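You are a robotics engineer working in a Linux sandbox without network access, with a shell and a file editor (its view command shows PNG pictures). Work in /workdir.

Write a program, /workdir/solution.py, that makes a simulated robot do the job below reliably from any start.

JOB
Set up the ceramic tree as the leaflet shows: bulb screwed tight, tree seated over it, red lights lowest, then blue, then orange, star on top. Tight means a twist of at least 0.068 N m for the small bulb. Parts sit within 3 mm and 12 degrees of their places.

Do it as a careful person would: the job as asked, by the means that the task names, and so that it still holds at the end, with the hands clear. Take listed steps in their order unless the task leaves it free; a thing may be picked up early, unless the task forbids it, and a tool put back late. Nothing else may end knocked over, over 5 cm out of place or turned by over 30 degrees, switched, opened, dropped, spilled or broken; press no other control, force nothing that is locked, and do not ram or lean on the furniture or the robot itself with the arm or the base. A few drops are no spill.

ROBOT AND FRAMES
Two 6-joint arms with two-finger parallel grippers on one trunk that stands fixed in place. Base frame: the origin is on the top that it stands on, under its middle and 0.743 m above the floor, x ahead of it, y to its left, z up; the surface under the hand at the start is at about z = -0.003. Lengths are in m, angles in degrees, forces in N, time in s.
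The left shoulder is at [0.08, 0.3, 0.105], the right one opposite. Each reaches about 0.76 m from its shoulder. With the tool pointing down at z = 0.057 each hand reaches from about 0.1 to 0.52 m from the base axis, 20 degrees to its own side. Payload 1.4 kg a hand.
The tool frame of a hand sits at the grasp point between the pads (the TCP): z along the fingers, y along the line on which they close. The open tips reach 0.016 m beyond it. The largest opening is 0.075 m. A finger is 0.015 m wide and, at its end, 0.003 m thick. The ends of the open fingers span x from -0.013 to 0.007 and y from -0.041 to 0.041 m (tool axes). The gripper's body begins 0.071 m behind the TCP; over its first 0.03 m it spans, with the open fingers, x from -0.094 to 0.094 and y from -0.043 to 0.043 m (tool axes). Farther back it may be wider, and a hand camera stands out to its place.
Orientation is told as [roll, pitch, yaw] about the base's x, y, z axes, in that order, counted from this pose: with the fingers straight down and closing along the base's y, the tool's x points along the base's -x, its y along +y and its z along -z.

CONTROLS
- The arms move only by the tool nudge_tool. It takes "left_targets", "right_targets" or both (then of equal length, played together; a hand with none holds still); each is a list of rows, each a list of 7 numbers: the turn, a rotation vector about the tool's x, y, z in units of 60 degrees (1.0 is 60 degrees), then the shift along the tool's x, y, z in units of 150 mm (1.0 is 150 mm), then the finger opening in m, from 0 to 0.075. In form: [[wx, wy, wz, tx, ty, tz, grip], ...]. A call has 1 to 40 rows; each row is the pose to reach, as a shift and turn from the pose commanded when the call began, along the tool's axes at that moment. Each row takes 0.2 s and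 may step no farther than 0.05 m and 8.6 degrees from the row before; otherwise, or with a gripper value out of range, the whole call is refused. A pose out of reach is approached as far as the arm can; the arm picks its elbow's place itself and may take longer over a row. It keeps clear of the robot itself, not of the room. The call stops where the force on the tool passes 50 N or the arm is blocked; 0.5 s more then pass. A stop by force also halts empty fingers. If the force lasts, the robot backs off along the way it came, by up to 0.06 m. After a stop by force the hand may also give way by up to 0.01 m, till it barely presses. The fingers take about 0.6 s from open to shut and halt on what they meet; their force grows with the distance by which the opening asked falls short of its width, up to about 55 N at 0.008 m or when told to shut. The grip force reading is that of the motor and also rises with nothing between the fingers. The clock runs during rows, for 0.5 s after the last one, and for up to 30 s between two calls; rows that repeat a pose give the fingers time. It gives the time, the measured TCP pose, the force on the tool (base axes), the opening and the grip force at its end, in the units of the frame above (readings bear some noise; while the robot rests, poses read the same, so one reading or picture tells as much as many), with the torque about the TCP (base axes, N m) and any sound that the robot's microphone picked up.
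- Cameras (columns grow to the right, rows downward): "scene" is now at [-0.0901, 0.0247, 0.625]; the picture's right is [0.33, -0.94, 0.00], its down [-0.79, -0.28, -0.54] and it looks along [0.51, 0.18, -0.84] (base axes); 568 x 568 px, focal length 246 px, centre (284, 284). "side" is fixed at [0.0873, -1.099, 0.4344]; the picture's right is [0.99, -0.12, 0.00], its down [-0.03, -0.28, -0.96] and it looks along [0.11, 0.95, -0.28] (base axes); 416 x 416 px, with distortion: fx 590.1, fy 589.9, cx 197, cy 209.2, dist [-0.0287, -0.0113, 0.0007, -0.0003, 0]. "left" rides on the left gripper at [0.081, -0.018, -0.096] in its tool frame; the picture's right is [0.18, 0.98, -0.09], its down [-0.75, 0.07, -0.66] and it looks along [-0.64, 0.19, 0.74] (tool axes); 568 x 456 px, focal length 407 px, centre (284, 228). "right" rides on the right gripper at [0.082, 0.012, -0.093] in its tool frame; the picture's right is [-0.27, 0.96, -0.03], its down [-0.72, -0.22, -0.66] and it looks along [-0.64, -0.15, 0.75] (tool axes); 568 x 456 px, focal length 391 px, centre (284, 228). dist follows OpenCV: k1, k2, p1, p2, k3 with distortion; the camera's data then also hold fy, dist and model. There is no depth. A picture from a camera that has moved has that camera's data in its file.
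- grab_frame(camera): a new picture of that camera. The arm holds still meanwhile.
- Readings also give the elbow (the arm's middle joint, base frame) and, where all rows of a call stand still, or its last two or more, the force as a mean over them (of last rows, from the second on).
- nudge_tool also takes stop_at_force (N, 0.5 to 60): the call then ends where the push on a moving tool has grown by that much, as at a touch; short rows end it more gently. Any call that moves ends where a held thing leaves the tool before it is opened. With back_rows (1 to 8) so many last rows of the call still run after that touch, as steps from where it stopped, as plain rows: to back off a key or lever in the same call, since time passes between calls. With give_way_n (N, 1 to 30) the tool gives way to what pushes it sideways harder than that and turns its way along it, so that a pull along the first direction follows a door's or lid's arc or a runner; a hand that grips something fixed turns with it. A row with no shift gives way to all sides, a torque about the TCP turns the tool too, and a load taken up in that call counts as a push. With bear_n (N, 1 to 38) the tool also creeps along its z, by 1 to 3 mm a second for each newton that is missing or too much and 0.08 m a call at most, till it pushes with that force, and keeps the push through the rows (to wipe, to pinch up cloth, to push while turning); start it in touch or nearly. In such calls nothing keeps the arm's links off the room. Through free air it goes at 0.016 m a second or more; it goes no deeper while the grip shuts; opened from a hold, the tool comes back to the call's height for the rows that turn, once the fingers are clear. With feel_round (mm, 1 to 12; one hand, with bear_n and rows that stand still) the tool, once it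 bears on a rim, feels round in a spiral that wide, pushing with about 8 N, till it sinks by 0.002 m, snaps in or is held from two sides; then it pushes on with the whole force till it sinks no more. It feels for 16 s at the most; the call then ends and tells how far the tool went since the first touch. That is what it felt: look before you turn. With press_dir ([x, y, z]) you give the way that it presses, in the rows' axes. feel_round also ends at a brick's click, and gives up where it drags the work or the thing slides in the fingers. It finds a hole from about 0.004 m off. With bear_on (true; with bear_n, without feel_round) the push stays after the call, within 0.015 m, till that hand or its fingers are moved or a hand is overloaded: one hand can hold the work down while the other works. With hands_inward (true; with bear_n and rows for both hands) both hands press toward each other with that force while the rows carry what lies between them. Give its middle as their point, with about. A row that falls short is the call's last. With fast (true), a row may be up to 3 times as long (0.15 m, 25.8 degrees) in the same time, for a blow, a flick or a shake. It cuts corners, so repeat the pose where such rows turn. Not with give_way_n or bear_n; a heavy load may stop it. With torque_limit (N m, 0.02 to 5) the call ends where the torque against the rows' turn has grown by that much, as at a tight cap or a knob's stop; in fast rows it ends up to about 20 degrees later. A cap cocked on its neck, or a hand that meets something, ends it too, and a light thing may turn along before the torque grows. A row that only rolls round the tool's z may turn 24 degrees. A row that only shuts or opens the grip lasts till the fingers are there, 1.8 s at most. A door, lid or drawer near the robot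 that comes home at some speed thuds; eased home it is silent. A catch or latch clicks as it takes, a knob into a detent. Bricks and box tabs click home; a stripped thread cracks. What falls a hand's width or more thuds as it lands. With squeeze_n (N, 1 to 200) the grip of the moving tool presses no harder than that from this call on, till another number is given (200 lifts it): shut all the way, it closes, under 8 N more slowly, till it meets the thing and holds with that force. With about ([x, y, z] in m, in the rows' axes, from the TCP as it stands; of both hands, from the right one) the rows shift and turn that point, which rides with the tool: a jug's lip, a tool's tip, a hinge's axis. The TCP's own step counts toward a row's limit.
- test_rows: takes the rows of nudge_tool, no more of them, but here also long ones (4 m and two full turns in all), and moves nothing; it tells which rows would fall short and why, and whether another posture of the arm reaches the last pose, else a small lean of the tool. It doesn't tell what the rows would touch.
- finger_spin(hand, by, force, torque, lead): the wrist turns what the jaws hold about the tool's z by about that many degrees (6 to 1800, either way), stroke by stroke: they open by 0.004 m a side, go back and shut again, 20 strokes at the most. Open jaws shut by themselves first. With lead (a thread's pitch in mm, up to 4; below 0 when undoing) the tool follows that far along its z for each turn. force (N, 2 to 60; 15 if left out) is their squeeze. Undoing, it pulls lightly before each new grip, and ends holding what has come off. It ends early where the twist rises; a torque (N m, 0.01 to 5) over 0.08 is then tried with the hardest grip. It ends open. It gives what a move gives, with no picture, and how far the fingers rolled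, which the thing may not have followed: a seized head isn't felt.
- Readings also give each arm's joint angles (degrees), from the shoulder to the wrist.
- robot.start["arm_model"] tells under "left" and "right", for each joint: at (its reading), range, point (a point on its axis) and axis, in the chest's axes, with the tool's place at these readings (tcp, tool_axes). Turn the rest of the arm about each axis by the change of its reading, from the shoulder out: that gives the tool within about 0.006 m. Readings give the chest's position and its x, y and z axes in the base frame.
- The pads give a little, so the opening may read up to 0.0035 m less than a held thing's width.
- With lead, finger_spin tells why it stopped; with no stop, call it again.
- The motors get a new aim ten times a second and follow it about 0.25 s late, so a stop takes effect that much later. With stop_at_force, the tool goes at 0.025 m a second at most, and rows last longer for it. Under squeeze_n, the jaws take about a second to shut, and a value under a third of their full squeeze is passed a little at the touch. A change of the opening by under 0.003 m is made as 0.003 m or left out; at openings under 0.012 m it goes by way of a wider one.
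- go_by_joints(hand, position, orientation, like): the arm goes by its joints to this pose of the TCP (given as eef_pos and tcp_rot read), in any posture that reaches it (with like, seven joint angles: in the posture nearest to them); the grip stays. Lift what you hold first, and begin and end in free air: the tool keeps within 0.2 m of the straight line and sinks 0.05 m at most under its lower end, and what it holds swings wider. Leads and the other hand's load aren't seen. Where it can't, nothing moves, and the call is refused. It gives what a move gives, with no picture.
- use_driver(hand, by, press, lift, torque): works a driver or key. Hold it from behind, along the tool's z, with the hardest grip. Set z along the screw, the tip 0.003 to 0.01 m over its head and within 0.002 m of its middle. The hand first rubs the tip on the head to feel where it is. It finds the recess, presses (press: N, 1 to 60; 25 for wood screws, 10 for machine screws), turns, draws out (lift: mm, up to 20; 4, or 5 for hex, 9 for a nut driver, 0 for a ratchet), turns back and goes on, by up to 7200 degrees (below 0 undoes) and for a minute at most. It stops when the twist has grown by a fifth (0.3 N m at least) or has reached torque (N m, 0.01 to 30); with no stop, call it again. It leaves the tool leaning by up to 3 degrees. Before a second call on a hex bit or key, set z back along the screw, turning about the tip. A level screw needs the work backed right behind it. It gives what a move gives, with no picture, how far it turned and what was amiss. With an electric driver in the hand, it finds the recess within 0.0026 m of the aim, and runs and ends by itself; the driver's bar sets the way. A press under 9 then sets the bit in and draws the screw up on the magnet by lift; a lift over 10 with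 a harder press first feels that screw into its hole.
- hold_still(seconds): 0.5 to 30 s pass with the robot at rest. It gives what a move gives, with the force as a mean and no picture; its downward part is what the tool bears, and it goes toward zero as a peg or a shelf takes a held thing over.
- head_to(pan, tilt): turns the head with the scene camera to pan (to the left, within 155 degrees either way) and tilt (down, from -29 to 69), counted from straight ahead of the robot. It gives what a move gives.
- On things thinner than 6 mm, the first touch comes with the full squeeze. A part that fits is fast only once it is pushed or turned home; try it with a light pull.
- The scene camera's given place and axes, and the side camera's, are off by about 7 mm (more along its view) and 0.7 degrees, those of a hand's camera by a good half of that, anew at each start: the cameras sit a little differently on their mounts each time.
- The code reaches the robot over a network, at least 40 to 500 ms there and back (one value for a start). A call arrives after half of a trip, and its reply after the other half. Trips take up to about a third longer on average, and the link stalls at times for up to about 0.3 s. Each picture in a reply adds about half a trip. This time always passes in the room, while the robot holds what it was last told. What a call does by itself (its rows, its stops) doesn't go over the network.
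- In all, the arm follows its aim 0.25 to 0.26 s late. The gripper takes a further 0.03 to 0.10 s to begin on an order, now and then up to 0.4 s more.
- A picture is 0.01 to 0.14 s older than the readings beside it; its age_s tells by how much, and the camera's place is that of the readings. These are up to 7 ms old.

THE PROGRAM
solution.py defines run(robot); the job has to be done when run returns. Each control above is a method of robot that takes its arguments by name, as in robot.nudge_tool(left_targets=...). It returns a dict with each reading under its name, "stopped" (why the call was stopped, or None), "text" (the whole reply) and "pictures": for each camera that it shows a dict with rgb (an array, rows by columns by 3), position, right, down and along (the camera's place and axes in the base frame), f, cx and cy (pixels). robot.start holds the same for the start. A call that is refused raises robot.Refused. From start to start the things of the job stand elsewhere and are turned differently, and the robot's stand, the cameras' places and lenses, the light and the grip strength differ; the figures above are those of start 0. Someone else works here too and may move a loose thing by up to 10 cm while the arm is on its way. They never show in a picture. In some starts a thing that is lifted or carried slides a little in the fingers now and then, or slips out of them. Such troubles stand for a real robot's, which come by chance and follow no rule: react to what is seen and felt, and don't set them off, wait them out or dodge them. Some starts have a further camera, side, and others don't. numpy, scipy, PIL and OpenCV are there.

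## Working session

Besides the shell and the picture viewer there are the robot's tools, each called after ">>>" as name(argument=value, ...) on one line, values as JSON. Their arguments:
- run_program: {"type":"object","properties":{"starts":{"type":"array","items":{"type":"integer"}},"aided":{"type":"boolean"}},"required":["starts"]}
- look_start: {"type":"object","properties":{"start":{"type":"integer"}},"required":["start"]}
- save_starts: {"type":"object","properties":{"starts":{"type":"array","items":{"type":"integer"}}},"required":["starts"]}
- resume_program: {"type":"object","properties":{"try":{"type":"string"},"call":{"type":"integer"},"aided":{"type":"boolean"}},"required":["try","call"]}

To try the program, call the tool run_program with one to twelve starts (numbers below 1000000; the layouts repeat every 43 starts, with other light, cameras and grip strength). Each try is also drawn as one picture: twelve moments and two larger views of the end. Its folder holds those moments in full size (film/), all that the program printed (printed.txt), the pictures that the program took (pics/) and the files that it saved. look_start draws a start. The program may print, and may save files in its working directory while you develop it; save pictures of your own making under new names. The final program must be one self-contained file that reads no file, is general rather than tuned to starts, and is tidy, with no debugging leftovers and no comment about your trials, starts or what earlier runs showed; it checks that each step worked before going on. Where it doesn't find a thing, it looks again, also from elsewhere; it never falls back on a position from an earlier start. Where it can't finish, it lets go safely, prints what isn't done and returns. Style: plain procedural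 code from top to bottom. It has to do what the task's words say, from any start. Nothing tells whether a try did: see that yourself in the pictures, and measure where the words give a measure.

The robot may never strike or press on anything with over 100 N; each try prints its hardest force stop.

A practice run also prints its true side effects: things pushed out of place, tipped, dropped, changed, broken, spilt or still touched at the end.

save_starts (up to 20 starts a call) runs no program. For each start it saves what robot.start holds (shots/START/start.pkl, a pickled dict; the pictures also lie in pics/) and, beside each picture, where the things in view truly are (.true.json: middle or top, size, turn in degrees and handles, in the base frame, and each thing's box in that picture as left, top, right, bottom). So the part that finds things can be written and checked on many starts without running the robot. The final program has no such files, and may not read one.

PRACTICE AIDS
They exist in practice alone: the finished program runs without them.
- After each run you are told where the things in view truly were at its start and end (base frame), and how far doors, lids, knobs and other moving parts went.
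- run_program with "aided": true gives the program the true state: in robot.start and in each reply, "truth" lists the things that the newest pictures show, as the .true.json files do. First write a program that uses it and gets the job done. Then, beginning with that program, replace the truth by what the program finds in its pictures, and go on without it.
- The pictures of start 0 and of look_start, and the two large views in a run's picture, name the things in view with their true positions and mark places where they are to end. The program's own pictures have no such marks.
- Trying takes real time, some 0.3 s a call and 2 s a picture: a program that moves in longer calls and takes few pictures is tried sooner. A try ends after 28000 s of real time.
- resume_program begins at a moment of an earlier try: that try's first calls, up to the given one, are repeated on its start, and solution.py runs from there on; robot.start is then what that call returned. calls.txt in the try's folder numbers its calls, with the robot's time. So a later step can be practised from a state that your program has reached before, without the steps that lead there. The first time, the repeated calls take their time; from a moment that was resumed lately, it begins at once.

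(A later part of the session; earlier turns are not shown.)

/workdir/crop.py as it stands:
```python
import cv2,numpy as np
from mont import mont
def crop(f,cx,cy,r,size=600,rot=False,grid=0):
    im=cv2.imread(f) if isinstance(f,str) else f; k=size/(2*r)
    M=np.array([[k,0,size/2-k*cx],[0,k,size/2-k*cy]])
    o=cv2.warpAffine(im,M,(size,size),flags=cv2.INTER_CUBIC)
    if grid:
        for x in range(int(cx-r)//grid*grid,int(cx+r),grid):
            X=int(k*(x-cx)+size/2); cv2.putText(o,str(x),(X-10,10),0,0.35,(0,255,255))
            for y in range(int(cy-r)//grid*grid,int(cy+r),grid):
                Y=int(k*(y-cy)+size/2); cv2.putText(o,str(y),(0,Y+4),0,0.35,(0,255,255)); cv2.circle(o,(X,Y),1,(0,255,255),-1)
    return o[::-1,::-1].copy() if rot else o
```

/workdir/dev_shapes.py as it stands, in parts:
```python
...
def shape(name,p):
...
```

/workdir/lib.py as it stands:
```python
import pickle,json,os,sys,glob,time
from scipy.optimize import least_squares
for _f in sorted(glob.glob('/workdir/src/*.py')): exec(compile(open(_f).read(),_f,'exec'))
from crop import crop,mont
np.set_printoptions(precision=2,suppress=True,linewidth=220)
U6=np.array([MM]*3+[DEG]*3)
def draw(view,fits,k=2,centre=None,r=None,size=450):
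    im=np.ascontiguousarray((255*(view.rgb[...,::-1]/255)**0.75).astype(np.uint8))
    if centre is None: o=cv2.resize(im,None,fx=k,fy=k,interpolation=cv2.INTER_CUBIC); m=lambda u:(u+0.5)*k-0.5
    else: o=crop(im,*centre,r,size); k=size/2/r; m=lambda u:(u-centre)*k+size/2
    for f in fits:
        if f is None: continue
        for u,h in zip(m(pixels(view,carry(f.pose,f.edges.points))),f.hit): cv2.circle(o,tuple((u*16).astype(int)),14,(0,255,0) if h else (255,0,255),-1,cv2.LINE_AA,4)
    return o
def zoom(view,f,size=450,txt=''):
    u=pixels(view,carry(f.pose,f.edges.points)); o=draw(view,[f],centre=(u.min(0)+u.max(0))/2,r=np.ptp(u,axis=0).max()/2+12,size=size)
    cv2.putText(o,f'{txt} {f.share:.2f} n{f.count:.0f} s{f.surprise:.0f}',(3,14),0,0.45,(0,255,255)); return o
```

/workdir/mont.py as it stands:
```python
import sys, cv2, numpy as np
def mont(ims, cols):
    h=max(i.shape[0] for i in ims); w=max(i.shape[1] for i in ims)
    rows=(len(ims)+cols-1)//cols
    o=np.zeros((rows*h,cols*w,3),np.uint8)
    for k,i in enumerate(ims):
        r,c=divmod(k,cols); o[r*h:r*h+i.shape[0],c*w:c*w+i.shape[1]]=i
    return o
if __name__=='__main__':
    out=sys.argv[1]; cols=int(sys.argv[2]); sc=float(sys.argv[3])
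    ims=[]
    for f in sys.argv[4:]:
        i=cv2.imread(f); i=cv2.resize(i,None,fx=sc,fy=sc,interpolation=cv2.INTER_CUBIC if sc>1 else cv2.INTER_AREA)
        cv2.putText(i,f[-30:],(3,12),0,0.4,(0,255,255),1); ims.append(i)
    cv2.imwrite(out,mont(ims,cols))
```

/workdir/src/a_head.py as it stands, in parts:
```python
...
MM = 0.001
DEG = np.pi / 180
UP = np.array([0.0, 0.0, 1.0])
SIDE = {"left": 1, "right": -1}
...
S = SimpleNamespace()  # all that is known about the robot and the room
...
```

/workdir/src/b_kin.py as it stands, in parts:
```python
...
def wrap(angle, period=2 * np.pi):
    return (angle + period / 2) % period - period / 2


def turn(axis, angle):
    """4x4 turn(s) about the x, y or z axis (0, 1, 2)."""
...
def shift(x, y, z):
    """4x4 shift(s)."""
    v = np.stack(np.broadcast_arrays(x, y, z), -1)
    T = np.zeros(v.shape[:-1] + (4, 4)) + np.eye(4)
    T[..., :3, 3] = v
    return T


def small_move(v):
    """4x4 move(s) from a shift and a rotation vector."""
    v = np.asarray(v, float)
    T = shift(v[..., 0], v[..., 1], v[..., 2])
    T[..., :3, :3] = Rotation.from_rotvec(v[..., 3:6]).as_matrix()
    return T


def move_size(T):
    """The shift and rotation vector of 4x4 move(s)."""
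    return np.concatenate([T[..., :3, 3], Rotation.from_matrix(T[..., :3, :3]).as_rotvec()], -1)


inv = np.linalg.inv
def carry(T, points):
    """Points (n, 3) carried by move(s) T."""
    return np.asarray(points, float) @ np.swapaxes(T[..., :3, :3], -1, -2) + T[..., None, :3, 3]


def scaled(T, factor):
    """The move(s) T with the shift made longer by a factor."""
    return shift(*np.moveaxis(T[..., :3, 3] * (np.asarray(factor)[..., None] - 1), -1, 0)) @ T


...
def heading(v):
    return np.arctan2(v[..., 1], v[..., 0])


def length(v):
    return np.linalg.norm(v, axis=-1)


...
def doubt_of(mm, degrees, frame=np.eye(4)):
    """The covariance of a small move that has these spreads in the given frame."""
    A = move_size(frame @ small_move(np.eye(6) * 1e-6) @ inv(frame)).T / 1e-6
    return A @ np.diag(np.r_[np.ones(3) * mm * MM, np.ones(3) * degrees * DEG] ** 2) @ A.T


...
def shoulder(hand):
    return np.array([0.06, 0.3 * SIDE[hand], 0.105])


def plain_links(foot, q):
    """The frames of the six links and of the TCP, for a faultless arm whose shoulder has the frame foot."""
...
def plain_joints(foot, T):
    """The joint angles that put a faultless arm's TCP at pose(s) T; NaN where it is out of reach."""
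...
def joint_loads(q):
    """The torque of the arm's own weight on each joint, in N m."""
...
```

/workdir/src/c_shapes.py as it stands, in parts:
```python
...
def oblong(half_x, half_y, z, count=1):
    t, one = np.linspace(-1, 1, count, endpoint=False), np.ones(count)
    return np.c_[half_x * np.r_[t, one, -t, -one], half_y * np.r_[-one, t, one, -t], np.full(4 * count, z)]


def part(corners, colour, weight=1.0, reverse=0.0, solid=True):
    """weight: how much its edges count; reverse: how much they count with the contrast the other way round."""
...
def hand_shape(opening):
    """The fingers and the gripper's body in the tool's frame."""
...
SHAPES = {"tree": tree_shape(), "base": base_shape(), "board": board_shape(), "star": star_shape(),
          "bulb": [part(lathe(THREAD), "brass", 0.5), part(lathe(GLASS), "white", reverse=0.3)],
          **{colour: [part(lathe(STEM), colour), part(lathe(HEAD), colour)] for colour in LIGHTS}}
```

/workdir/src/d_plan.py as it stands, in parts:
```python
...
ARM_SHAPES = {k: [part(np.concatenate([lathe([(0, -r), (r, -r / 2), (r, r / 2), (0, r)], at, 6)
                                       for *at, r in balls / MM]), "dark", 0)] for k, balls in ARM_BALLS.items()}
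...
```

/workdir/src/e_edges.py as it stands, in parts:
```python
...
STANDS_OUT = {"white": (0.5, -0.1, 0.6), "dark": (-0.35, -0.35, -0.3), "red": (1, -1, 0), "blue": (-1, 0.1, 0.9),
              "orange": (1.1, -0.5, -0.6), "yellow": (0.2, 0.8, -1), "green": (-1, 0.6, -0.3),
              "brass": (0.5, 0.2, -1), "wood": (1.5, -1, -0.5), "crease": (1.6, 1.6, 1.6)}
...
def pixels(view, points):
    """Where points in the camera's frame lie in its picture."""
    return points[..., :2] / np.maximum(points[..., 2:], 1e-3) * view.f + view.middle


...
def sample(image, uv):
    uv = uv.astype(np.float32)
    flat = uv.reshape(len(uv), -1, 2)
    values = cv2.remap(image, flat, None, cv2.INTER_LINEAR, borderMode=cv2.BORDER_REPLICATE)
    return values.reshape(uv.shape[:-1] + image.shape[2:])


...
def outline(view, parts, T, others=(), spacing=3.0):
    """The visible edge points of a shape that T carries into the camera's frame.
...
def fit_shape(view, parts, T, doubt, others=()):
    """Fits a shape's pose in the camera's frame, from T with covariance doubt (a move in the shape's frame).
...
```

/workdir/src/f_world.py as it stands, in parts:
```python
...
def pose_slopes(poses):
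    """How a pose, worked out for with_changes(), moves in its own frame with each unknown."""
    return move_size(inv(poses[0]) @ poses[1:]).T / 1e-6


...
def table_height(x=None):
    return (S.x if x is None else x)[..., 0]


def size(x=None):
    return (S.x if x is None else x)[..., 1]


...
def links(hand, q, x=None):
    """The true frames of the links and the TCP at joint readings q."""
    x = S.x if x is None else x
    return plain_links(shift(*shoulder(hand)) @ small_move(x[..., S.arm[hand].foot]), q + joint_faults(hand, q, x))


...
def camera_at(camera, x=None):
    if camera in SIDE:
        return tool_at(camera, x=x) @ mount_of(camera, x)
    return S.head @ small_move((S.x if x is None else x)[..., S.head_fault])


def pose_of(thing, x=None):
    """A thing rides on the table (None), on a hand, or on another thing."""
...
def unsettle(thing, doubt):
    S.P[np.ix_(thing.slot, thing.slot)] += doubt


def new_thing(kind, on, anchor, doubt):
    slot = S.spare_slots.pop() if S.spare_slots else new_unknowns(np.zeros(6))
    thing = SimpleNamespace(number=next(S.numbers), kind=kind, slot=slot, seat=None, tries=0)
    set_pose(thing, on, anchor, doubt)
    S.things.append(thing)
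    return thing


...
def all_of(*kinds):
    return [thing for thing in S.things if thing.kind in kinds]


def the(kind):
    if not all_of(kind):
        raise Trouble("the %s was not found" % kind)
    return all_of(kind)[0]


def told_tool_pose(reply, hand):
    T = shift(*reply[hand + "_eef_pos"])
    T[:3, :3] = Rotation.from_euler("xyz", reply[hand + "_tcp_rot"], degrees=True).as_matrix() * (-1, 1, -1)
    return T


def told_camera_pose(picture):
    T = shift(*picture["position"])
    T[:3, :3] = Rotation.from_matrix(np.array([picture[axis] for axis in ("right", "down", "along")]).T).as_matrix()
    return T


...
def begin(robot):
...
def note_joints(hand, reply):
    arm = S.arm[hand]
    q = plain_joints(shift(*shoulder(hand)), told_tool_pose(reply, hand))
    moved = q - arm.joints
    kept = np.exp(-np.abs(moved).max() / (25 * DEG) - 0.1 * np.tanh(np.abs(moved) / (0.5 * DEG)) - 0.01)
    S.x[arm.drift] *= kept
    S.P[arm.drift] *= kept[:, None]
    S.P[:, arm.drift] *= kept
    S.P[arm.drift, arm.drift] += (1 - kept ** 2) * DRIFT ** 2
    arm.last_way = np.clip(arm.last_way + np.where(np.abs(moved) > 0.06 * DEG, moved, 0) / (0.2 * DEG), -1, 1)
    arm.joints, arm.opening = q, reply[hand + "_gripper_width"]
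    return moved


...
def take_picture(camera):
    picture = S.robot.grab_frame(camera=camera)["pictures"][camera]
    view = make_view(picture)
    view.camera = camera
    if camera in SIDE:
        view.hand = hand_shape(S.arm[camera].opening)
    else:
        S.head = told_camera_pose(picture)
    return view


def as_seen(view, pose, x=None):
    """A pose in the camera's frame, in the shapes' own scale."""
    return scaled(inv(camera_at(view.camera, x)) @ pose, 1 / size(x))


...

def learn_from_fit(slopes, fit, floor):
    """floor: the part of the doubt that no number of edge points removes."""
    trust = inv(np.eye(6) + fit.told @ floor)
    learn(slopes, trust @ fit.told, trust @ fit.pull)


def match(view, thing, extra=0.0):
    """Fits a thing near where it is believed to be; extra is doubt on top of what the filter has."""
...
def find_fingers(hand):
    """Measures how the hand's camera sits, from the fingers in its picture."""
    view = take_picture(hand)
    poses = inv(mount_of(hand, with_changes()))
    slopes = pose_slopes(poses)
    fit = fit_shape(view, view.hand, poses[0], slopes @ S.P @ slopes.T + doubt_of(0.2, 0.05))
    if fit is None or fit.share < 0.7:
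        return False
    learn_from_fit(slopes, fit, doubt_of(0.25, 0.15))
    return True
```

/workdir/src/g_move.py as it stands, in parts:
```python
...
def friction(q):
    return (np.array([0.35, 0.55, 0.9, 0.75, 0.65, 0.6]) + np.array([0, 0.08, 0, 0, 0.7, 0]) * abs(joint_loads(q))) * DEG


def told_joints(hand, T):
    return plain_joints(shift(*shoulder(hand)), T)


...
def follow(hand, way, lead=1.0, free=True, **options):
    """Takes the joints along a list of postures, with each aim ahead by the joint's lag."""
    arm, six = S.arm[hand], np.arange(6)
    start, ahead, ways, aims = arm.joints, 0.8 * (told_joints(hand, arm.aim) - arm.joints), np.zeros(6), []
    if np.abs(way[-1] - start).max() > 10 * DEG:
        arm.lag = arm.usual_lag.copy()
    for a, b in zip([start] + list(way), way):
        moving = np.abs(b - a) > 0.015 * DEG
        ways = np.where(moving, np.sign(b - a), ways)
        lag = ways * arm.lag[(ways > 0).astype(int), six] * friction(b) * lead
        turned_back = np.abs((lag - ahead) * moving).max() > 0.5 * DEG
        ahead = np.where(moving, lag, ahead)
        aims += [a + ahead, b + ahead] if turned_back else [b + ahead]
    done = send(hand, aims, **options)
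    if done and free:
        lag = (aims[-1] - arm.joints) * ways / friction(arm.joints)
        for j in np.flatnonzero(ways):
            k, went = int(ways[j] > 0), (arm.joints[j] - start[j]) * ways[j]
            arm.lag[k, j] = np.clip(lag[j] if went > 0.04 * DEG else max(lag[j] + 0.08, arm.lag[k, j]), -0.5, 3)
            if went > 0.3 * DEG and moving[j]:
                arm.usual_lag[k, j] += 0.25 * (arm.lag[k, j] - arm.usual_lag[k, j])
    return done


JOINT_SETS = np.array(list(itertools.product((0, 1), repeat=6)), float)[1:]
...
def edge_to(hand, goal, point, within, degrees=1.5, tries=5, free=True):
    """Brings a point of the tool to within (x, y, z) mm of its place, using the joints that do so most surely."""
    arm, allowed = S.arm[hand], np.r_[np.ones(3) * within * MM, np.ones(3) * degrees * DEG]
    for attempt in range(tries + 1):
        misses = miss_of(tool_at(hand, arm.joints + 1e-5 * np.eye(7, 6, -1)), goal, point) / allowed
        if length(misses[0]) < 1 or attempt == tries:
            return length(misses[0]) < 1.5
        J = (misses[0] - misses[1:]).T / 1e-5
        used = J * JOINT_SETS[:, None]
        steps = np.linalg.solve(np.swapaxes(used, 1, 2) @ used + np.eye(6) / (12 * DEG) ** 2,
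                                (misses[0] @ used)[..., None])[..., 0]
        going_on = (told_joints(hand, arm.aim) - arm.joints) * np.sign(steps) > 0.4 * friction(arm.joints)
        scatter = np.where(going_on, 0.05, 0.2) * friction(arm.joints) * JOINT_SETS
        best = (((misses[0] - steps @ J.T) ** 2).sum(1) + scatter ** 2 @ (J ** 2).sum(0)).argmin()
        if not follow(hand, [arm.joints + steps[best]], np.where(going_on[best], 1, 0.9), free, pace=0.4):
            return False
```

View /workdir/view/a.png

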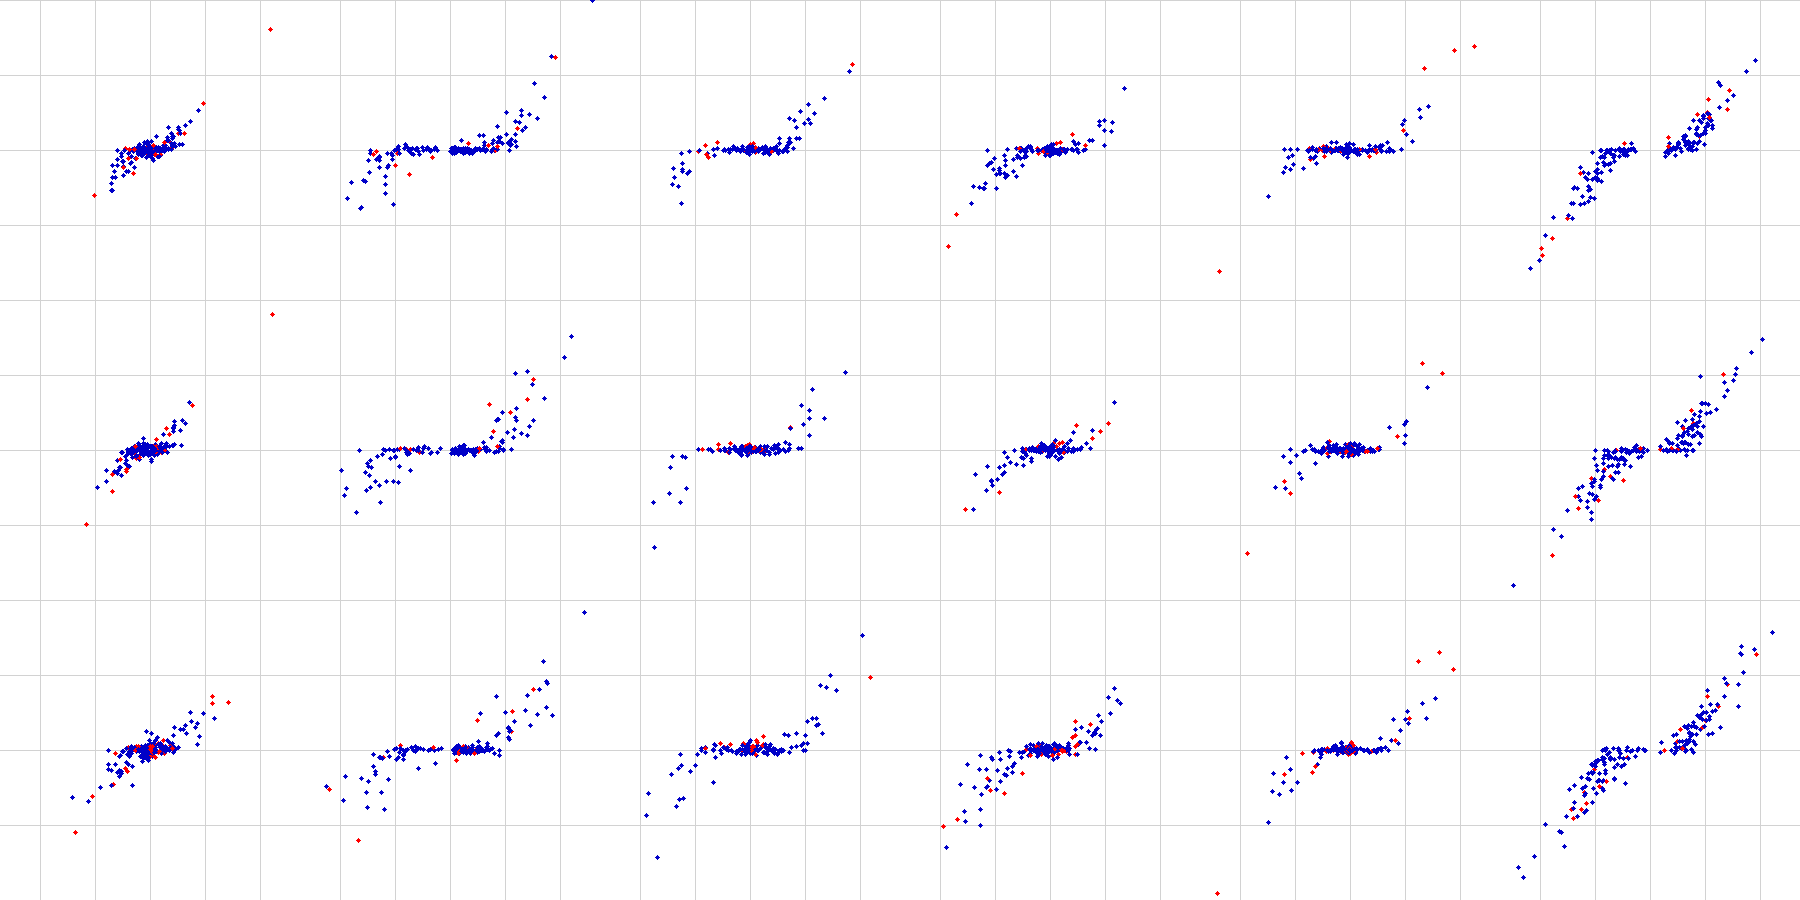

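```bash
cd /workdir && cat > t.py <<'EOF'
from lib import *
ALL=pickle.load(open('/tmp/fine.pkl','rb'))
for j in range(6):
  for n,D in ALL.items():
    q=D[:,18:24]; mv=D[:,6:12]; lag=D[:,:6]-mv; aim=q+lag; jump=np.diff(aim,axis=0,prepend=aim[:1]); L=joint_loads(q*DEG)
    m=(np.abs(mv[:,j])>0.13)&(np.abs(mv).max(1)<8); s=np.sign(mv[m,j]); y=lag[m,j]
    A=np.c_[s*0+1,s,s*np.abs(L[m,j]),L[m,j],np.clip(mv[m,j],-1,1),np.clip(jump[m,j],-2,2)]
    c=np.linalg.lstsq(A,y,rcond=1e-3)[0]; r=y-A@c
    r0=y-A[:,:2]@np.linalg.lstsq(A[:,:2],y,rcond=None)[0]
    B=np.c_[A,np.delete(lag[m],j,1)]; cb=np.linalg.lstsq(B,y,rcond=1e-3)[0]
    fr=np.arange(4,1200); pw=np.abs(np.exp(1j*fr[:,None]*q[m,j]*DEG)@r)*2/m.sum(); pw2=np.abs(np.exp(1j*fr[:,None]*q[m,j]*DEG)@(r*s))*2/m.sum()
    print(j+1,n,m.sum(),'sd0 %.2f sd %.2f sdB %.2f'%(r0.std(),r.std(),(y-B@cb).std()),c,cb[6:],fr[pw.argmax()],'%.2f'%pw.max(),fr[pw2.argmax()],'%.2f'%pw2.max(),'ac %.2f'%np.corrcoef(r[1:],r[:-1])[0,1])
EOF
python t.py
```

```text
1 0 41 sd0 0.14 sd 0.14 sdB 0.12 [0.01 0.19 0.   0.   0.03 0.11] [-0.    0.04  0.04  0.2   0.04] 994 0.10 13 0.09 ac 0.31
1 2 35 sd0 0.14 sd 0.14 sdB 0.10 [-0.07  0.15 -0.    0.   -0.04  0.12] [0.05 0.16 0.01 0.32 0.11] 14 0.13 1163 0.11 ac 0.35
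1 13 42 sd0 0.24 sd 0.23 sdB 0.20 [0.03 0.15 0.   0.   0.27 0.1 ] [-0.03 -0.08 -0.16  0.11  0.12] 1014 0.18 856 0.15 ac 0.15
1 4 39 sd0 0.19 sd 0.15 sdB 0.11 [-0.02  0.13  0.    0.    0.19  0.21] [ 0.04  0.18 -0.04  0.19  0.17] 892 0.11 288 0.12 ac -0.05
2 0 49 sd0 0.24 sd 0.15 sdB 0.13 [-0.01  0.39  0.1  -0.01 -0.32  0.1 ] [-0.2  -0.22  0.03  0.03 -0.08] 64 0.12 914 0.10 ac 0.15
2 2 54 sd0 0.29 sd 0.17 sdB 0.16 [-0.03  0.35  0.11 -0.02 -0.31  0.09] [-0.05 -0.12 -0.01 -0.19  0.08] 943 0.11 186 0.12 ac 0.11
2 13 53 sd0 0.38 sd 0.21 sdB 0.17 [ 0.06  0.23  0.13 -0.03 -0.38  0.15] [-0.13 -0.31 -0.27 -0.2  -0.06] 1140 0.15 165 0.16 ac 0.01
2 4 55 sd0 0.28 sd 0.17 sdB 0.16 [-0.17  0.31  0.1   0.   -0.32  0.16] [ 0.24 -0.14 -0.02 -0.11 -0.02] 324 0.12 574 0.10 ac 0.25
3 0 31 sd0 0.16 sd 0.13 sdB 0.12 [-0.6   1.25 -0.09  0.09 -0.42  0.27] [ 0.31  0.01 -0.03 -0.02 -0.01] 248 0.11 81 0.10 ac -0.19
3 2 21 sd0 0.23 sd 0.18 sdB 0.13 [-1.18  2.89 -0.35  0.19 -0.87  0.3 ] [ 0.25 -0.43 -0.65 -0.49 -0.05] 167 0.20 924 0.19 ac -0.28
3 13 33 sd0 0.29 sd 0.27 sdB 0.22 [ 0.86 -0.34  0.22 -0.17 -0.38  0.19] [ 0.09 -0.29 -0.11 -0.14  0.02] 873 0.21 126 0.25 ac 0.13
3 4 30 sd0 0.20 sd 0.17 sdB 0.15 [-4.4   4.58 -0.75  0.84 -0.3   0.19] [-0.13 -0.05 -0.42 -0.05  0.01] 814 0.14 810 0.15 ac -0.04
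4 0 39 sd0 0.19 sd 0.14 sdB 0.12 [-0.03  0.42  0.33  0.03 -0.1   0.19] [-0.14 -0.04 -0.38 -0.12 -0.04] 1145 0.12 474 0.12 ac 0.21
4 2 30 sd0 0.19 sd 0.16 sdB 0.13 [-0.02  0.43  0.31 -0.07 -0.4   0.26] [-0.09 -0.11 -0.38 -0.1  -0.06] 912 0.14 748 0.14 ac 0.23
4 13 54 sd0 0.22 sd 0.18 sdB 0.15 [ 0.05  0.39  0.23 -0.28 -0.15  0.23] [-0.07 -0.01 -0.28 -0.16  0.05] 201 0.11 722 0.11 ac 0.08
4 4 38 sd0 0.26 sd 0.19 sdB 0.12 [-0.04  0.25  0.51 -0.15 -0.17  0.21] [-0.04 -0.02 -0.39 -0.07 -0.14] 616 0.15 974 0.15 ac 0.43
5 0 16 sd0 0.13 sd 0.04 sdB 0.02 [-0.    0.58  0.28 -0.52 -0.15  0.17] [-0.17 -0.09  0.01  0.01 -0.01] 787 0.04 260 0.03 ac 0.02
5 2 15 sd0 0.15 sd 0.09 sdB 0.08 [ 0.01  0.66 -0.28 -0.96 -0.47  0.23] [ 0.03 -0.04  0.15  0.    0.06] 33 0.12 77 0.11 ac 0.56
5 13 24 sd0 0.19 sd 0.13 sdB 0.10 [ 0.03  0.44  0.99 -0.12 -0.03  0.05] [ 0.13  0.07 -0.2  -0.11  0.05] 659 0.14 181 0.12 ac 0.08
5 4 37 sd0 0.18 sd 0.12 sdB 0.10 [ 0.03  0.56  0.7  -0.21  0.01  0.09] [ 0.3   0.05  0.06 -0.07 -0.02] 671 0.11 525 0.09 ac -0.04
6 0 97 sd0 0.15 sd 0.15 sdB 0.14 [-0.02  0.63  0.    0.   -0.12  0.06] [0.16 0.02 0.03 0.02 0.  ] 23 0.07 470 0.08 ac 0.23
6 2 97 sd0 0.17 sd 0.16 sdB 0.15 [-0.02  0.43  0.    0.   -0.09  0.1 ] [-0.01  0.02  0.04 -0.09 -0.08] 707 0.07 1052 0.08 ac 0.17
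6 13 123 sd0 0.19 sd 0.18 sdB 0.16 [-0.03  0.56  0.   -0.   -0.18  0.1 ] [ 0.21  0.04  0.09 -0.06 -0.07] 177 0.08 564 0.09 ac 0.08
6 4 110 sd0 0.16 sd 0.15 sdB 0.15 [ 0.01  0.55 -0.    0.   -0.14  0.06] [0.01 0.03 0.08 0.06 0.  ] 215 0.09 852 0.07 ac 0.13
```

```bash
cd /workdir && cat > t.py <<'EOF'
from lib import *
def canon(r,h):
    q=np.array(r[h+'_joint angles']); s=SIDE[h]; return np.array([-s*q[0],q[1],q[3],q[4],-s*(q[5]-90),-s*q[6]])*DEG
h='right'; SEQ={}
for n in [0,2,13,4]:
    LOG,E,R=pickle.load(open(f'runs/009_start{n}/log.pkl','rb')); D=[]; q=None
    for name,k,r in R:
        if h+'_eef_pos' not in r: continue
        q0=q; q=(canon(r,h)+told_joints(h,told_tool_pose(r,h)))/2
        if name=='go_by_joints' and k['hand']==h: aim=told_tool_pose({h+'_eef_pos':k['position'],h+'_tcp_rot':k['orientation']},h); D.append(([aim]*2,q0,q,0))
        if h+'_targets' in k:
            w=np.array(k[h+'_targets']); rows=aim@small_move(np.c_[w[:,3:6]*.15,w[:,:3]*np.pi/3]); aim=rows[-1]; D.append((rows,q0,q,1))
    SEQ[n]=D
def test(er,ep,keep=0):
    out=[]
    for n,D in SEQ.items():
        A=D[0][0][0].copy(); X=[]
        for rows,q0,q,use in D:
            for T in list(rows)+[rows[-1]]*2:
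                d=move_size(inv(T)@A); d[:3]*=min(1,ep/(length(d[:3])+1e-12)); d[3:]*=max(keep,min(1,er/(length(d[3:])+1e-12))); A=T@small_move(d)
            if use: X.append(np.r_[told_joints(h,A)-q,q-q0,q]/DEG)
        X=np.array(X); lag,mv,L=X[:,:6],X[:,6:12],joint_loads(X[:,12:]*DEG); sd=[]
        for j in range(6):
            m=(np.abs(mv[:,j])>0.13)&(np.abs(mv).max(1)<8); s=np.sign(mv[m,j]); y=lag[m,j]
            B=np.c_[s*0+1,s,s*np.abs(L[m,j]),np.clip(mv[m,j],-1,1)]; sd.append((y-B@np.linalg.lstsq(B,y,rcond=1e-3)[0]).std())
        out.append(sd)
    return np.mean(out,0)
np.set_printoptions(precision=3)
for er,ep,keep in [(0,0,0),(.1,0,0),(.2,0,0),(.3,0,0),(.4,0,0),(.5,0,0),(.3,.1,0),(.3,.3,0),(.3,.6,0),(0,0,.5),(0,0,.6),(0,0,.7),(0,0,.8)]: print(er,ep,keep,test(er*DEG,ep*MM,keep))
EOF
python t.py
```

```text
0 0 0 [0.17  0.193 0.27  0.22  0.109 0.162]
0.1 0 0 [0.171 0.183 0.26  0.219 0.099 0.161]
0.2 0 0 [0.173 0.18  0.265 0.24  0.1   0.17 ]
0.3 0 0 [0.176 0.185 0.285 0.272 0.108 0.182]
0.4 0 0 [0.179 0.193 0.313 0.308 0.121 0.196]
0.5 0 0 [0.183 0.201 0.346 0.346 0.135 0.21 ]
0.3 0.1 0 [0.172 0.181 0.28  0.262 0.108 0.179]
0.3 0.3 0 [0.164 0.173 0.273 0.244 0.107 0.175]
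0.3 0.6 0 [0.155 0.167 0.265 0.221 0.107 0.173]
0 0 0.5 [0.17  0.186 0.252 0.213 0.104 0.155]
0 0 0.6 [0.17  0.188 0.251 0.228 0.113 0.155]
0 0 0.7 [0.184 0.215 0.312 0.309 0.209 0.242]
0 0 0.8 [0.348 0.359 0.67  0.689 0.768 0.887]
```

```bash
cd /workdir
ls runs/009_start0/pics runs/007_start4/pics | head -20; python - <<'EOF'
import cv2,glob,numpy as np,pickle
from mont import mont
ims=[]
for r in ['009_start0','009_start2','009_start13','009_start4','008_start26']:
    f=sorted(glob.glob(f'/workdir/runs/{r}/pics/*scene.png'))[-1]; ims.append(cv2.imread(f)[70:470])
for n in [3,10,15,17]:
    ims.append(pickle.load(open(f'/workdir/shots/{n}/start.pkl','rb'))['pictures']['scene']['rgb'][70:470,:,::-1])
cv2.imwrite('/workdir/view/a.png',mont(ims,3))
EOF
```

```text
runs/007_start4/pics:
000_left.json
000_left.png
000_right.json
000_right.png
000_scene.json
000_scene.png
000_side.json
000_side.png
004_scene.json
004_scene.png
006_left.json
006_left.png
008_left.json
008_left.png
011_left.json
011_left.png
013_left.json
013_left.png
```

View /workdir/view/a.png

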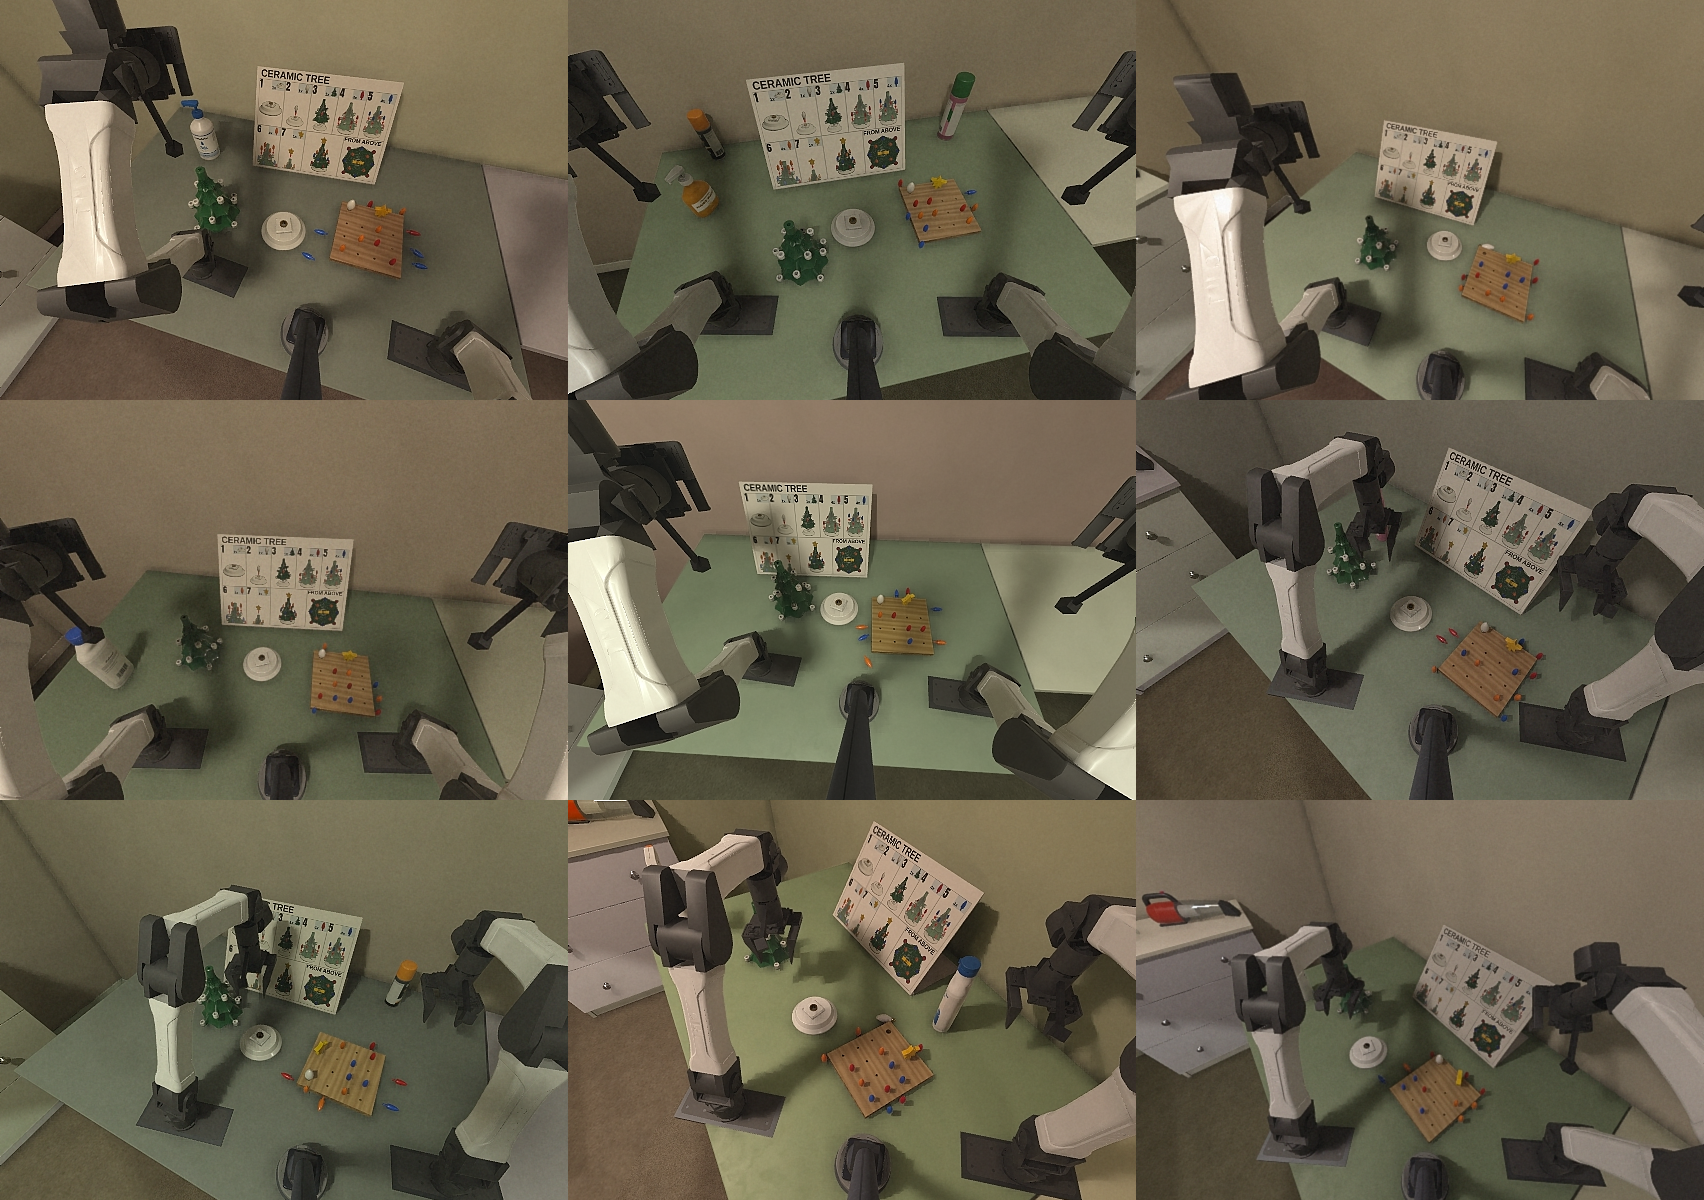

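```bash
cd /workdir && python - <<'EOF'
import json,glob,numpy as np
seen={}; T=[]
for n in range(30):
    if n==22: continue
    al={}
    for f in glob.glob(f'shots/{n}/pics/*.true.json'):
        for t in json.load(open(f))['things']: al[t['name'],tuple(t['centre'])]=t
    s=[t['size'][2]/0.187 for t in al.values() if t['name']=='ceramic tree'][0]; b=[t for t in al.values() if t['name']=='tree base'][0]
    for t in al.values():
        if t['name']=='peg light': T.append((t['tilt'],round((t['centre'][2]-b['foot_top_z'][0])/s*1000)))
        elif t['name'] not in('tree base','ceramic tree','star','small bulb'): print(n,'%.3f'%s,t['name'],t['centre'],t['size'],t['yaw'],'base',b['centre'][:2])
import collections; print(sorted(collections.Counter((int(a)//4*4,b) for a,b in T).items()))
EOF
```

```text
7 0.973 tree leaflet [0.61, 0.206, 0.13] [0.42, 0.193, 0.265] -110.0 base [0.361, 0.168]
7 0.973 air freshener can [0.501, -0.089, 0.106] [0.057, 0.057, 0.216] -10.0 base [0.361, 0.168]
7 0.973 peg board [0.274, -0.047, 0.006] [0.172, 0.186, 0.016] -104.0 base [0.361, 0.168]
11 0.952 tree leaflet [0.524, 0.095, 0.128] [0.42, 0.193, 0.265] -101.0 base [0.254, 0.212]
12 0.995 peg board [0.303, -0.053, 0.0] [0.176, 0.19, 0.016] -104.0 base [0.358, 0.168]
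18 0.941 tree leaflet [0.573, 0.244, 0.13] [0.42, 0.193, 0.265] -90.0 base [0.255, 0.207]
18 0.941 peg board [0.302, -0.069, 0.005] [0.167, 0.18, 0.015] -90.0 base [0.255, 0.207]
[((0, 19), 19), ((0, 20), 98), ((0, 24), 43), ((0, 25), 116), ((28, 22), 1), ((88, 6), 15), ((88, 7), 49)]
```

```bash
cd /workdir && python - <<'EOF'
s=open('src/g_move.py').read()
s=s.replace('''    return (np.array([0.35, 0.55, 0.9, 0.75, 0.65, 0.6]) + np.array([0, 0.08, 0, 0, 0.7, 0]) * abs(joint_loads(q))) * DEG''',
'''    return ((0.27, 0.3, 0.3, 0.45, 0.55, 0.55) + (0, 0.1, 0.09, 0.35, 0.7, 0) * np.abs(joint_loads(q))) * DEG''')
s=s.replace('''            arm.lag[k, j] = np.clip(lag[j] if went > 0.04 * DEG else max(lag[j] + 0.08, arm.lag[k, j]), -0.5, 3)
            if went > 0.3 * DEG and moving[j]:
                arm.usual_lag[k, j] += 0.25 * (arm.lag[k, j] - arm.usual_lag[k, j])
''','''            if went < 0.06 * DEG:
                arm.lag[k, j] = np.clip(lag[j] + 0.05, arm.lag[k, j], 3)
            elif moving[j]:
                arm.lag[k, j] += 0.5 * (np.clip(lag[j], -0.5, 3) - arm.lag[k, j])
                arm.usual_lag[k, j] += 0.15 * (np.clip(lag[j], 0, 2.2) - arm.usual_lag[k, j])
''')
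s=s.replace('scatter = np.where(going_on, 0.05, 0.2) * friction(arm.joints) * JOINT_SETS','scatter = np.where(going_on, 0.1, 0.16) * DEG * JOINT_SETS')
open('src/g_move.py','w').write(s)
s=open('src/f_world.py').read()
s=s.replace('''    q = plain_joints(shift(*shoulder(hand)), told_tool_pose(reply, hand))
    moved''','''    q = (np.delete(reply[hand + "_joint angles"], 2) - (0, 0, 0, 0, 90, 0)) * DEG
    q[[0, 4, 5]] *= -SIDE[hand]
    poses = plain_links(shift(*shoulder(hand)), q + 1e-6 * np.eye(7, 6, -1))[-1]
    noise = np.repeat([0.1 * MM, 0.05 * DEG], 3)
    J, miss = pose_slopes(poses) / noise[:, None], move_size(inv(poses[0]) @ told_tool_pose(reply, hand)) / noise
    q += np.linalg.solve(J.T @ J + np.eye(6) / (0.035 * DEG) ** 2, J.T @ miss)
    moved''').replace("reply[hand + \"_gripper_width\"]\n    return moved\n","reply[hand + \"_gripper_width\"]\n")
s=s.replace('''        S.head = told_camera_pose(picture)
    return view''','''        S.head = told_camera_pose(picture)
    view.robot = robot_parts(camera)
    return view''').replace('''    if camera in SIDE:
        view.hand = hand_shape(S.arm[camera].opening)
    else:
''','''    if camera not in SIDE:
''')
i=s.index('def as_seen'); j=s.index('def learn_from_fit')
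s=s[:i]+'''def robot_parts(camera):
    """The robot's own shapes, each with its pose in the camera's frame and a margin."""
    shapes, back = [], inv(camera_at(camera))
    for hand in SIDE:
        frames = links(hand, S.arm[hand].joints)
        shapes.append((hand_shape(S.arm[hand].opening), back @ frames[6], (1.2 if hand == camera else 4) * MM))
        if hand != camera:
            shapes += [(parts, back @ frames[k], 0) for k, parts in ARM_SHAPES.items()]
    return shapes


def as_seen(view, pose, x=None):
    """A pose in the camera's frame, in the shapes' own scale."""
    camera = camera_at(view.camera, x) if view.pose is None else view.pose
    return scaled(inv(camera) @ pose, 1 / size(x))


def hiders(view, thing=None):
    """All that may hide a thing in a picture, for outline()."""
    others = [(parts, np.diag([1 / size()] * 3 + [1]) @ T, margin) for parts, T, margin in view.robot]
    for other in S.things:
        if other is not thing:
            holder = thing is not None and other is thing.on or other.kind == "board"
            others.append((SHAPES[other.kind], as_seen(view, pose_of(other)), (-0.3 if holder else 1) * MM))
    return others


def covered(view, shapes):
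    """The pixels that these shapes (as from hiders) cover."""
    mask = np.zeros(view.rgb.shape[:2], np.uint8)
    for parts, T, _ in shapes:
        for piece in parts:
            corners = carry(T, piece.corners)
            if (corners[:, 2] > 0.01).sum() > 2:
                uv = np.clip(pixels(view, corners[corners[:, 2] > 0.01]), -3000, 3000)
                cv2.fillConvexPoly(mask, cv2.convexHull(uv.round().astype(np.int32)), 1)
    return mask


'''+s[j:]
s=s.replace('    view.camera = camera\n','    view.camera, view.pose = camera, None  # the pose is filled in before the camera moves on\n')
s=s.replace('fit = fit_shape(view, view.hand, poses[0]','fit = fit_shape(view, hand_shape(S.arm[hand].opening), poses[0]')
open('src/f_world.py','w').write(s)
EOF
cat > src/h_room.py <<'EOF'

# ---------------------------------------------------------------- finding the big things with the head camera

GRID = np.stack(np.meshgrid(np.arange(0.02, 0.85, 0.006), np.arange(-0.7, 0.75, 0.006), [0.0], indexing="ij"), -1)[:, :, 0]
CARD = shift(0, 0, 0.002) @ turn(1, 28 * DEG)  # the leaflet leans back from its lower edge, along its x
CARD_SIZE = np.array([0.42, 0.297])


def on_table(mm, degrees):
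    """The doubt about a thing that stands flat."""
    return doubt_of(np.array([mm, mm, 0.1]), np.array([0.05, 0.05, degrees]))


def disc(radius):
    return cv2.getStructuringElement(cv2.MORPH_ELLIPSE, (2 * int(radius) + 1,) * 2)


def from_above(view, image, height):
    """A picture laid out over GRID at a height above the table."""
    points = carry(inv(view.pose), GRID + UP * (table_height() + height))
    return sample(image.astype(np.float32), pixels(view, points))


def best_places(score, count):
    tops = np.argwhere(score >= ndimage.maximum_filter(score, 15))
    return [GRID[i, j] for i, j in sorted(tops, key=lambda at: -score[tuple(at)])[:count]]


def blob_score(view, colour, height, inner, outer):
    """How much a disc about each place stands out, on all sides, from what is round it."""
    image = cv2.GaussianBlur(from_above(view, view.log @ STANDS_OUT[colour], height), (0, 0), 1)
    score = 0
    for a in np.arange(16) * np.pi / 8:
        within, beyond = (ndimage.shift(image, np.array([np.cos(a), np.sin(a)]) * r / 0.006, order=0, mode="nearest")
                          for r in (inner, outer))
        score = score + (within - beyond) / (np.abs(within - beyond) + 0.12)
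    return score * (1 - from_above(view, covered(view, hiders(view)), height))


def best_fit(view, parts, anchors, doubt, thing=None):
    """Of several poses on the table, the one from which the shape fits the picture best: (fit, pose)."""
    others = hiders(view, thing)
    fits = [fit_shape(view, parts, as_seen(view, shift(0, 0, table_height()) @ T), doubt, others) for T in anchors]
    fits = [(fit, T @ small_move(fit.move * (1, 1, 0, 0, 0, 1))) for fit, T in zip(fits, anchors) if fit is not None]
    return max(fits, key=lambda f: f[0].count * f[0].share ** 2, default=(None, None))


def find_big(view, kind):
    colour, height, inner, outer, yaws = {"base": ("white", 0.012, 0.045, 0.078, range(0, 90, 30)),
                                          "board": ("wood", 0.012, 0.065, 0.145, range(0, 360, 18)),
                                          "tree": ("green", 0.05, 0.025, 0.095, range(0, 90, 15))}[kind]
    places = best_places(blob_score(view, colour, height, inner, outer), 2 if kind == "board" else 5)
    doubt = on_table(16, 0.4 * yaws.step) + doubt_of(np.array([0, 0, 10]), 0.5)
    fit, T = best_fit(view, SHAPES[kind], [shift(*at) @ turn(2, yaw * DEG) for at in places for yaw in yaws], doubt)
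    if fit is not None and fit.share > 0.4:
        thing = new_thing(kind, None, T, on_table(15, 5))
        fit = match(view, thing)
        S.fits.append((kind, fit))  # DEV
        unsettle(thing, on_table(0, 3))


def find_leaflet(view):
    """The pose of the middle of the leaflet's lower edge, or None."""
    card = oblong(*CARD_SIZE / 2, 0, 8)[:, [2, 0, 1]] + (0, 0, CARD_SIZE[1] / 2)
    parts = [part(carry(CARD, card) / MM / size(), "white", reverse=0.6, solid=False)]
    grey = view.log.mean(-1)
    ink = cv2.morphologyEx(grey, cv2.MORPH_BLACKHAT, disc(4)) > 0.3
    ink = ink & (cv2.dilate(covered(view, hiders(view)), disc(4)) == 0)
    anchors = []
    for at in best_places(cv2.GaussianBlur(from_above(view, ink, 0.13), (0, 0), 12), 2):
        anchors += [shift(*at) @ turn(2, yaw * DEG) @ shift(-0.07, y, 0)
                    for yaw in range(-60, 61, 12) for y in (-0.05, 0.05)]
    fit, T = best_fit(view, parts, anchors, on_table(30, 5) + doubt_of(np.array([0, 0, 6]), 1))
    S.fits.append(("leaflet", fit))  # DEV
    return T if fit is not None and fit.share > 0.45 else None

EOF
cat > scene_test.py <<'EOF'
from lib import *
def load(a):
    if a.isdigit():
        st=pickle.load(open(f'shots/{a}/start.pkl','rb')); n=a; pic=st['pictures']['scene']; rep=st
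    else:
        n=a.split('start')[1]; st=pickle.load(open(f'shots/{n}/start.pkl','rb')); pic=dict(st['pictures']['scene']); pic['rgb']=cv2.imread(sorted(glob.glob(f'runs/{a}/pics/*scene.png'))[1])[...,::-1]; rep=None
    R=SimpleNamespace(start=st,grab_frame=lambda camera:dict(pictures={camera:pic})); begin(R); S.fits=[]
    if rep is None:
        for h in SIDE: S.arm[h].joints=np.array([25*SIDE[h],-40,100,50,0,0])*DEG
    return {t['name']:t for t in json.load(open(f'shots/{n}/pics/000_scene.true.json'))['things']}
if __name__=='__main__':
  ims=[]
  for a in sys.argv[1:]:
    tr=load(a); t0=time.time(); v=take_picture('scene'); v.pose=camera_at('scene'); o=''
    for k,nm in [('base','tree base'),('board','peg board'),('tree','ceramic tree')]:
        find_big(v,k)
        if all_of(k) and nm in tr: T=pose_of(the(k)); o+=' %s %s %.0f'%(k,((T[:2,3]-tr[nm]['centre'][:2])/MM).round(),wrap(heading(T[:,0])/DEG-tr[nm]['yaw'],90))
    T=find_leaflet(v)
    print(a,'%.1fs'%(time.time()-t0),o,[round(float(f.share),2) for k,f in S.fits if f],(S.fits[-1][1].move/U6)[2:5])
    ims.append(draw(v,[f for k,f in S.fits],1)[70:450,60:520])
  cv2.imwrite('view/a.png',mont(ims[:12],4))
EOF
python scene_test.py 009_start0 009_start2 009_start13 009_start4 008_start26 3 10 15 17 7 11 18
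```

```text
009_start0 3.1s  base [-9. -1.] 4 tree [-7. -8.] -1 [0.87, 0.83, 0.62, 0.85] [-5.56  1.44  0.38]
009_start2 3.5s  base [ -1. -11.] 24 tree [ 1. -9.] -0 [0.86, 0.73, 0.81, 0.31] [-2.89  0.15 -0.09]
009_start13 3.4s  base [0. 1.] -4 tree [-1.  3.] 0 [0.87, 0.81, 0.59, 1.0] [ 4.94 -0.61  0.24]
009_start4 3.1s  base [-4.  2.] 18 [0.89, 0.74, 0.84] [ 4.55 -1.11  0.13]
008_start26 3.1s  base [12. 14.] 16 tree [-3.  7.] 1 [0.87, 0.83, 0.59, 0.64] [-9.04 -0.32 -0.08]
3 3.7s  base [ 2. -6.] 4 tree [ -6. -14.] -1 [0.95, 0.84, 0.61, 0.76] [-0.01 -0.32 -0.06]
10 3.2s  base [-2. -4.] -4 tree [-8. -8.] 1 [0.93, 0.82, 0.65, 1.0] [ 9.86 -0.84  0.11]
15 4.1s  base [-1. 10.] -29 tree [-23.  -9.] -7 [0.86, 0.65, 0.52, 0.99] [ 6.93 -0.03  1.64]
17 3.3s  base [-2.  3.] -2 [0.9, 0.82, 0.98] [12.64 -0.39  0.59]
7 3.3s  base [ 4. -1.] -8 board [ 1. -5.] -0 tree [3. 4.] 2 [0.89, 0.83, 0.64, 0.73] [ 4.36 -0.15 -0.  ]
11 3.0s  base [-2.  5.] 8 [0.89, 0.78, 0.78] [-8.44  0.23 -0.04]
18 3.1s  base [ 10. -10.] -20 board [ 24. -11.] -1 tree [10. -7.] 2 [0.88, 0.82, 0.57, 1.0] [ 4.19 -0.41 -0.05]
```

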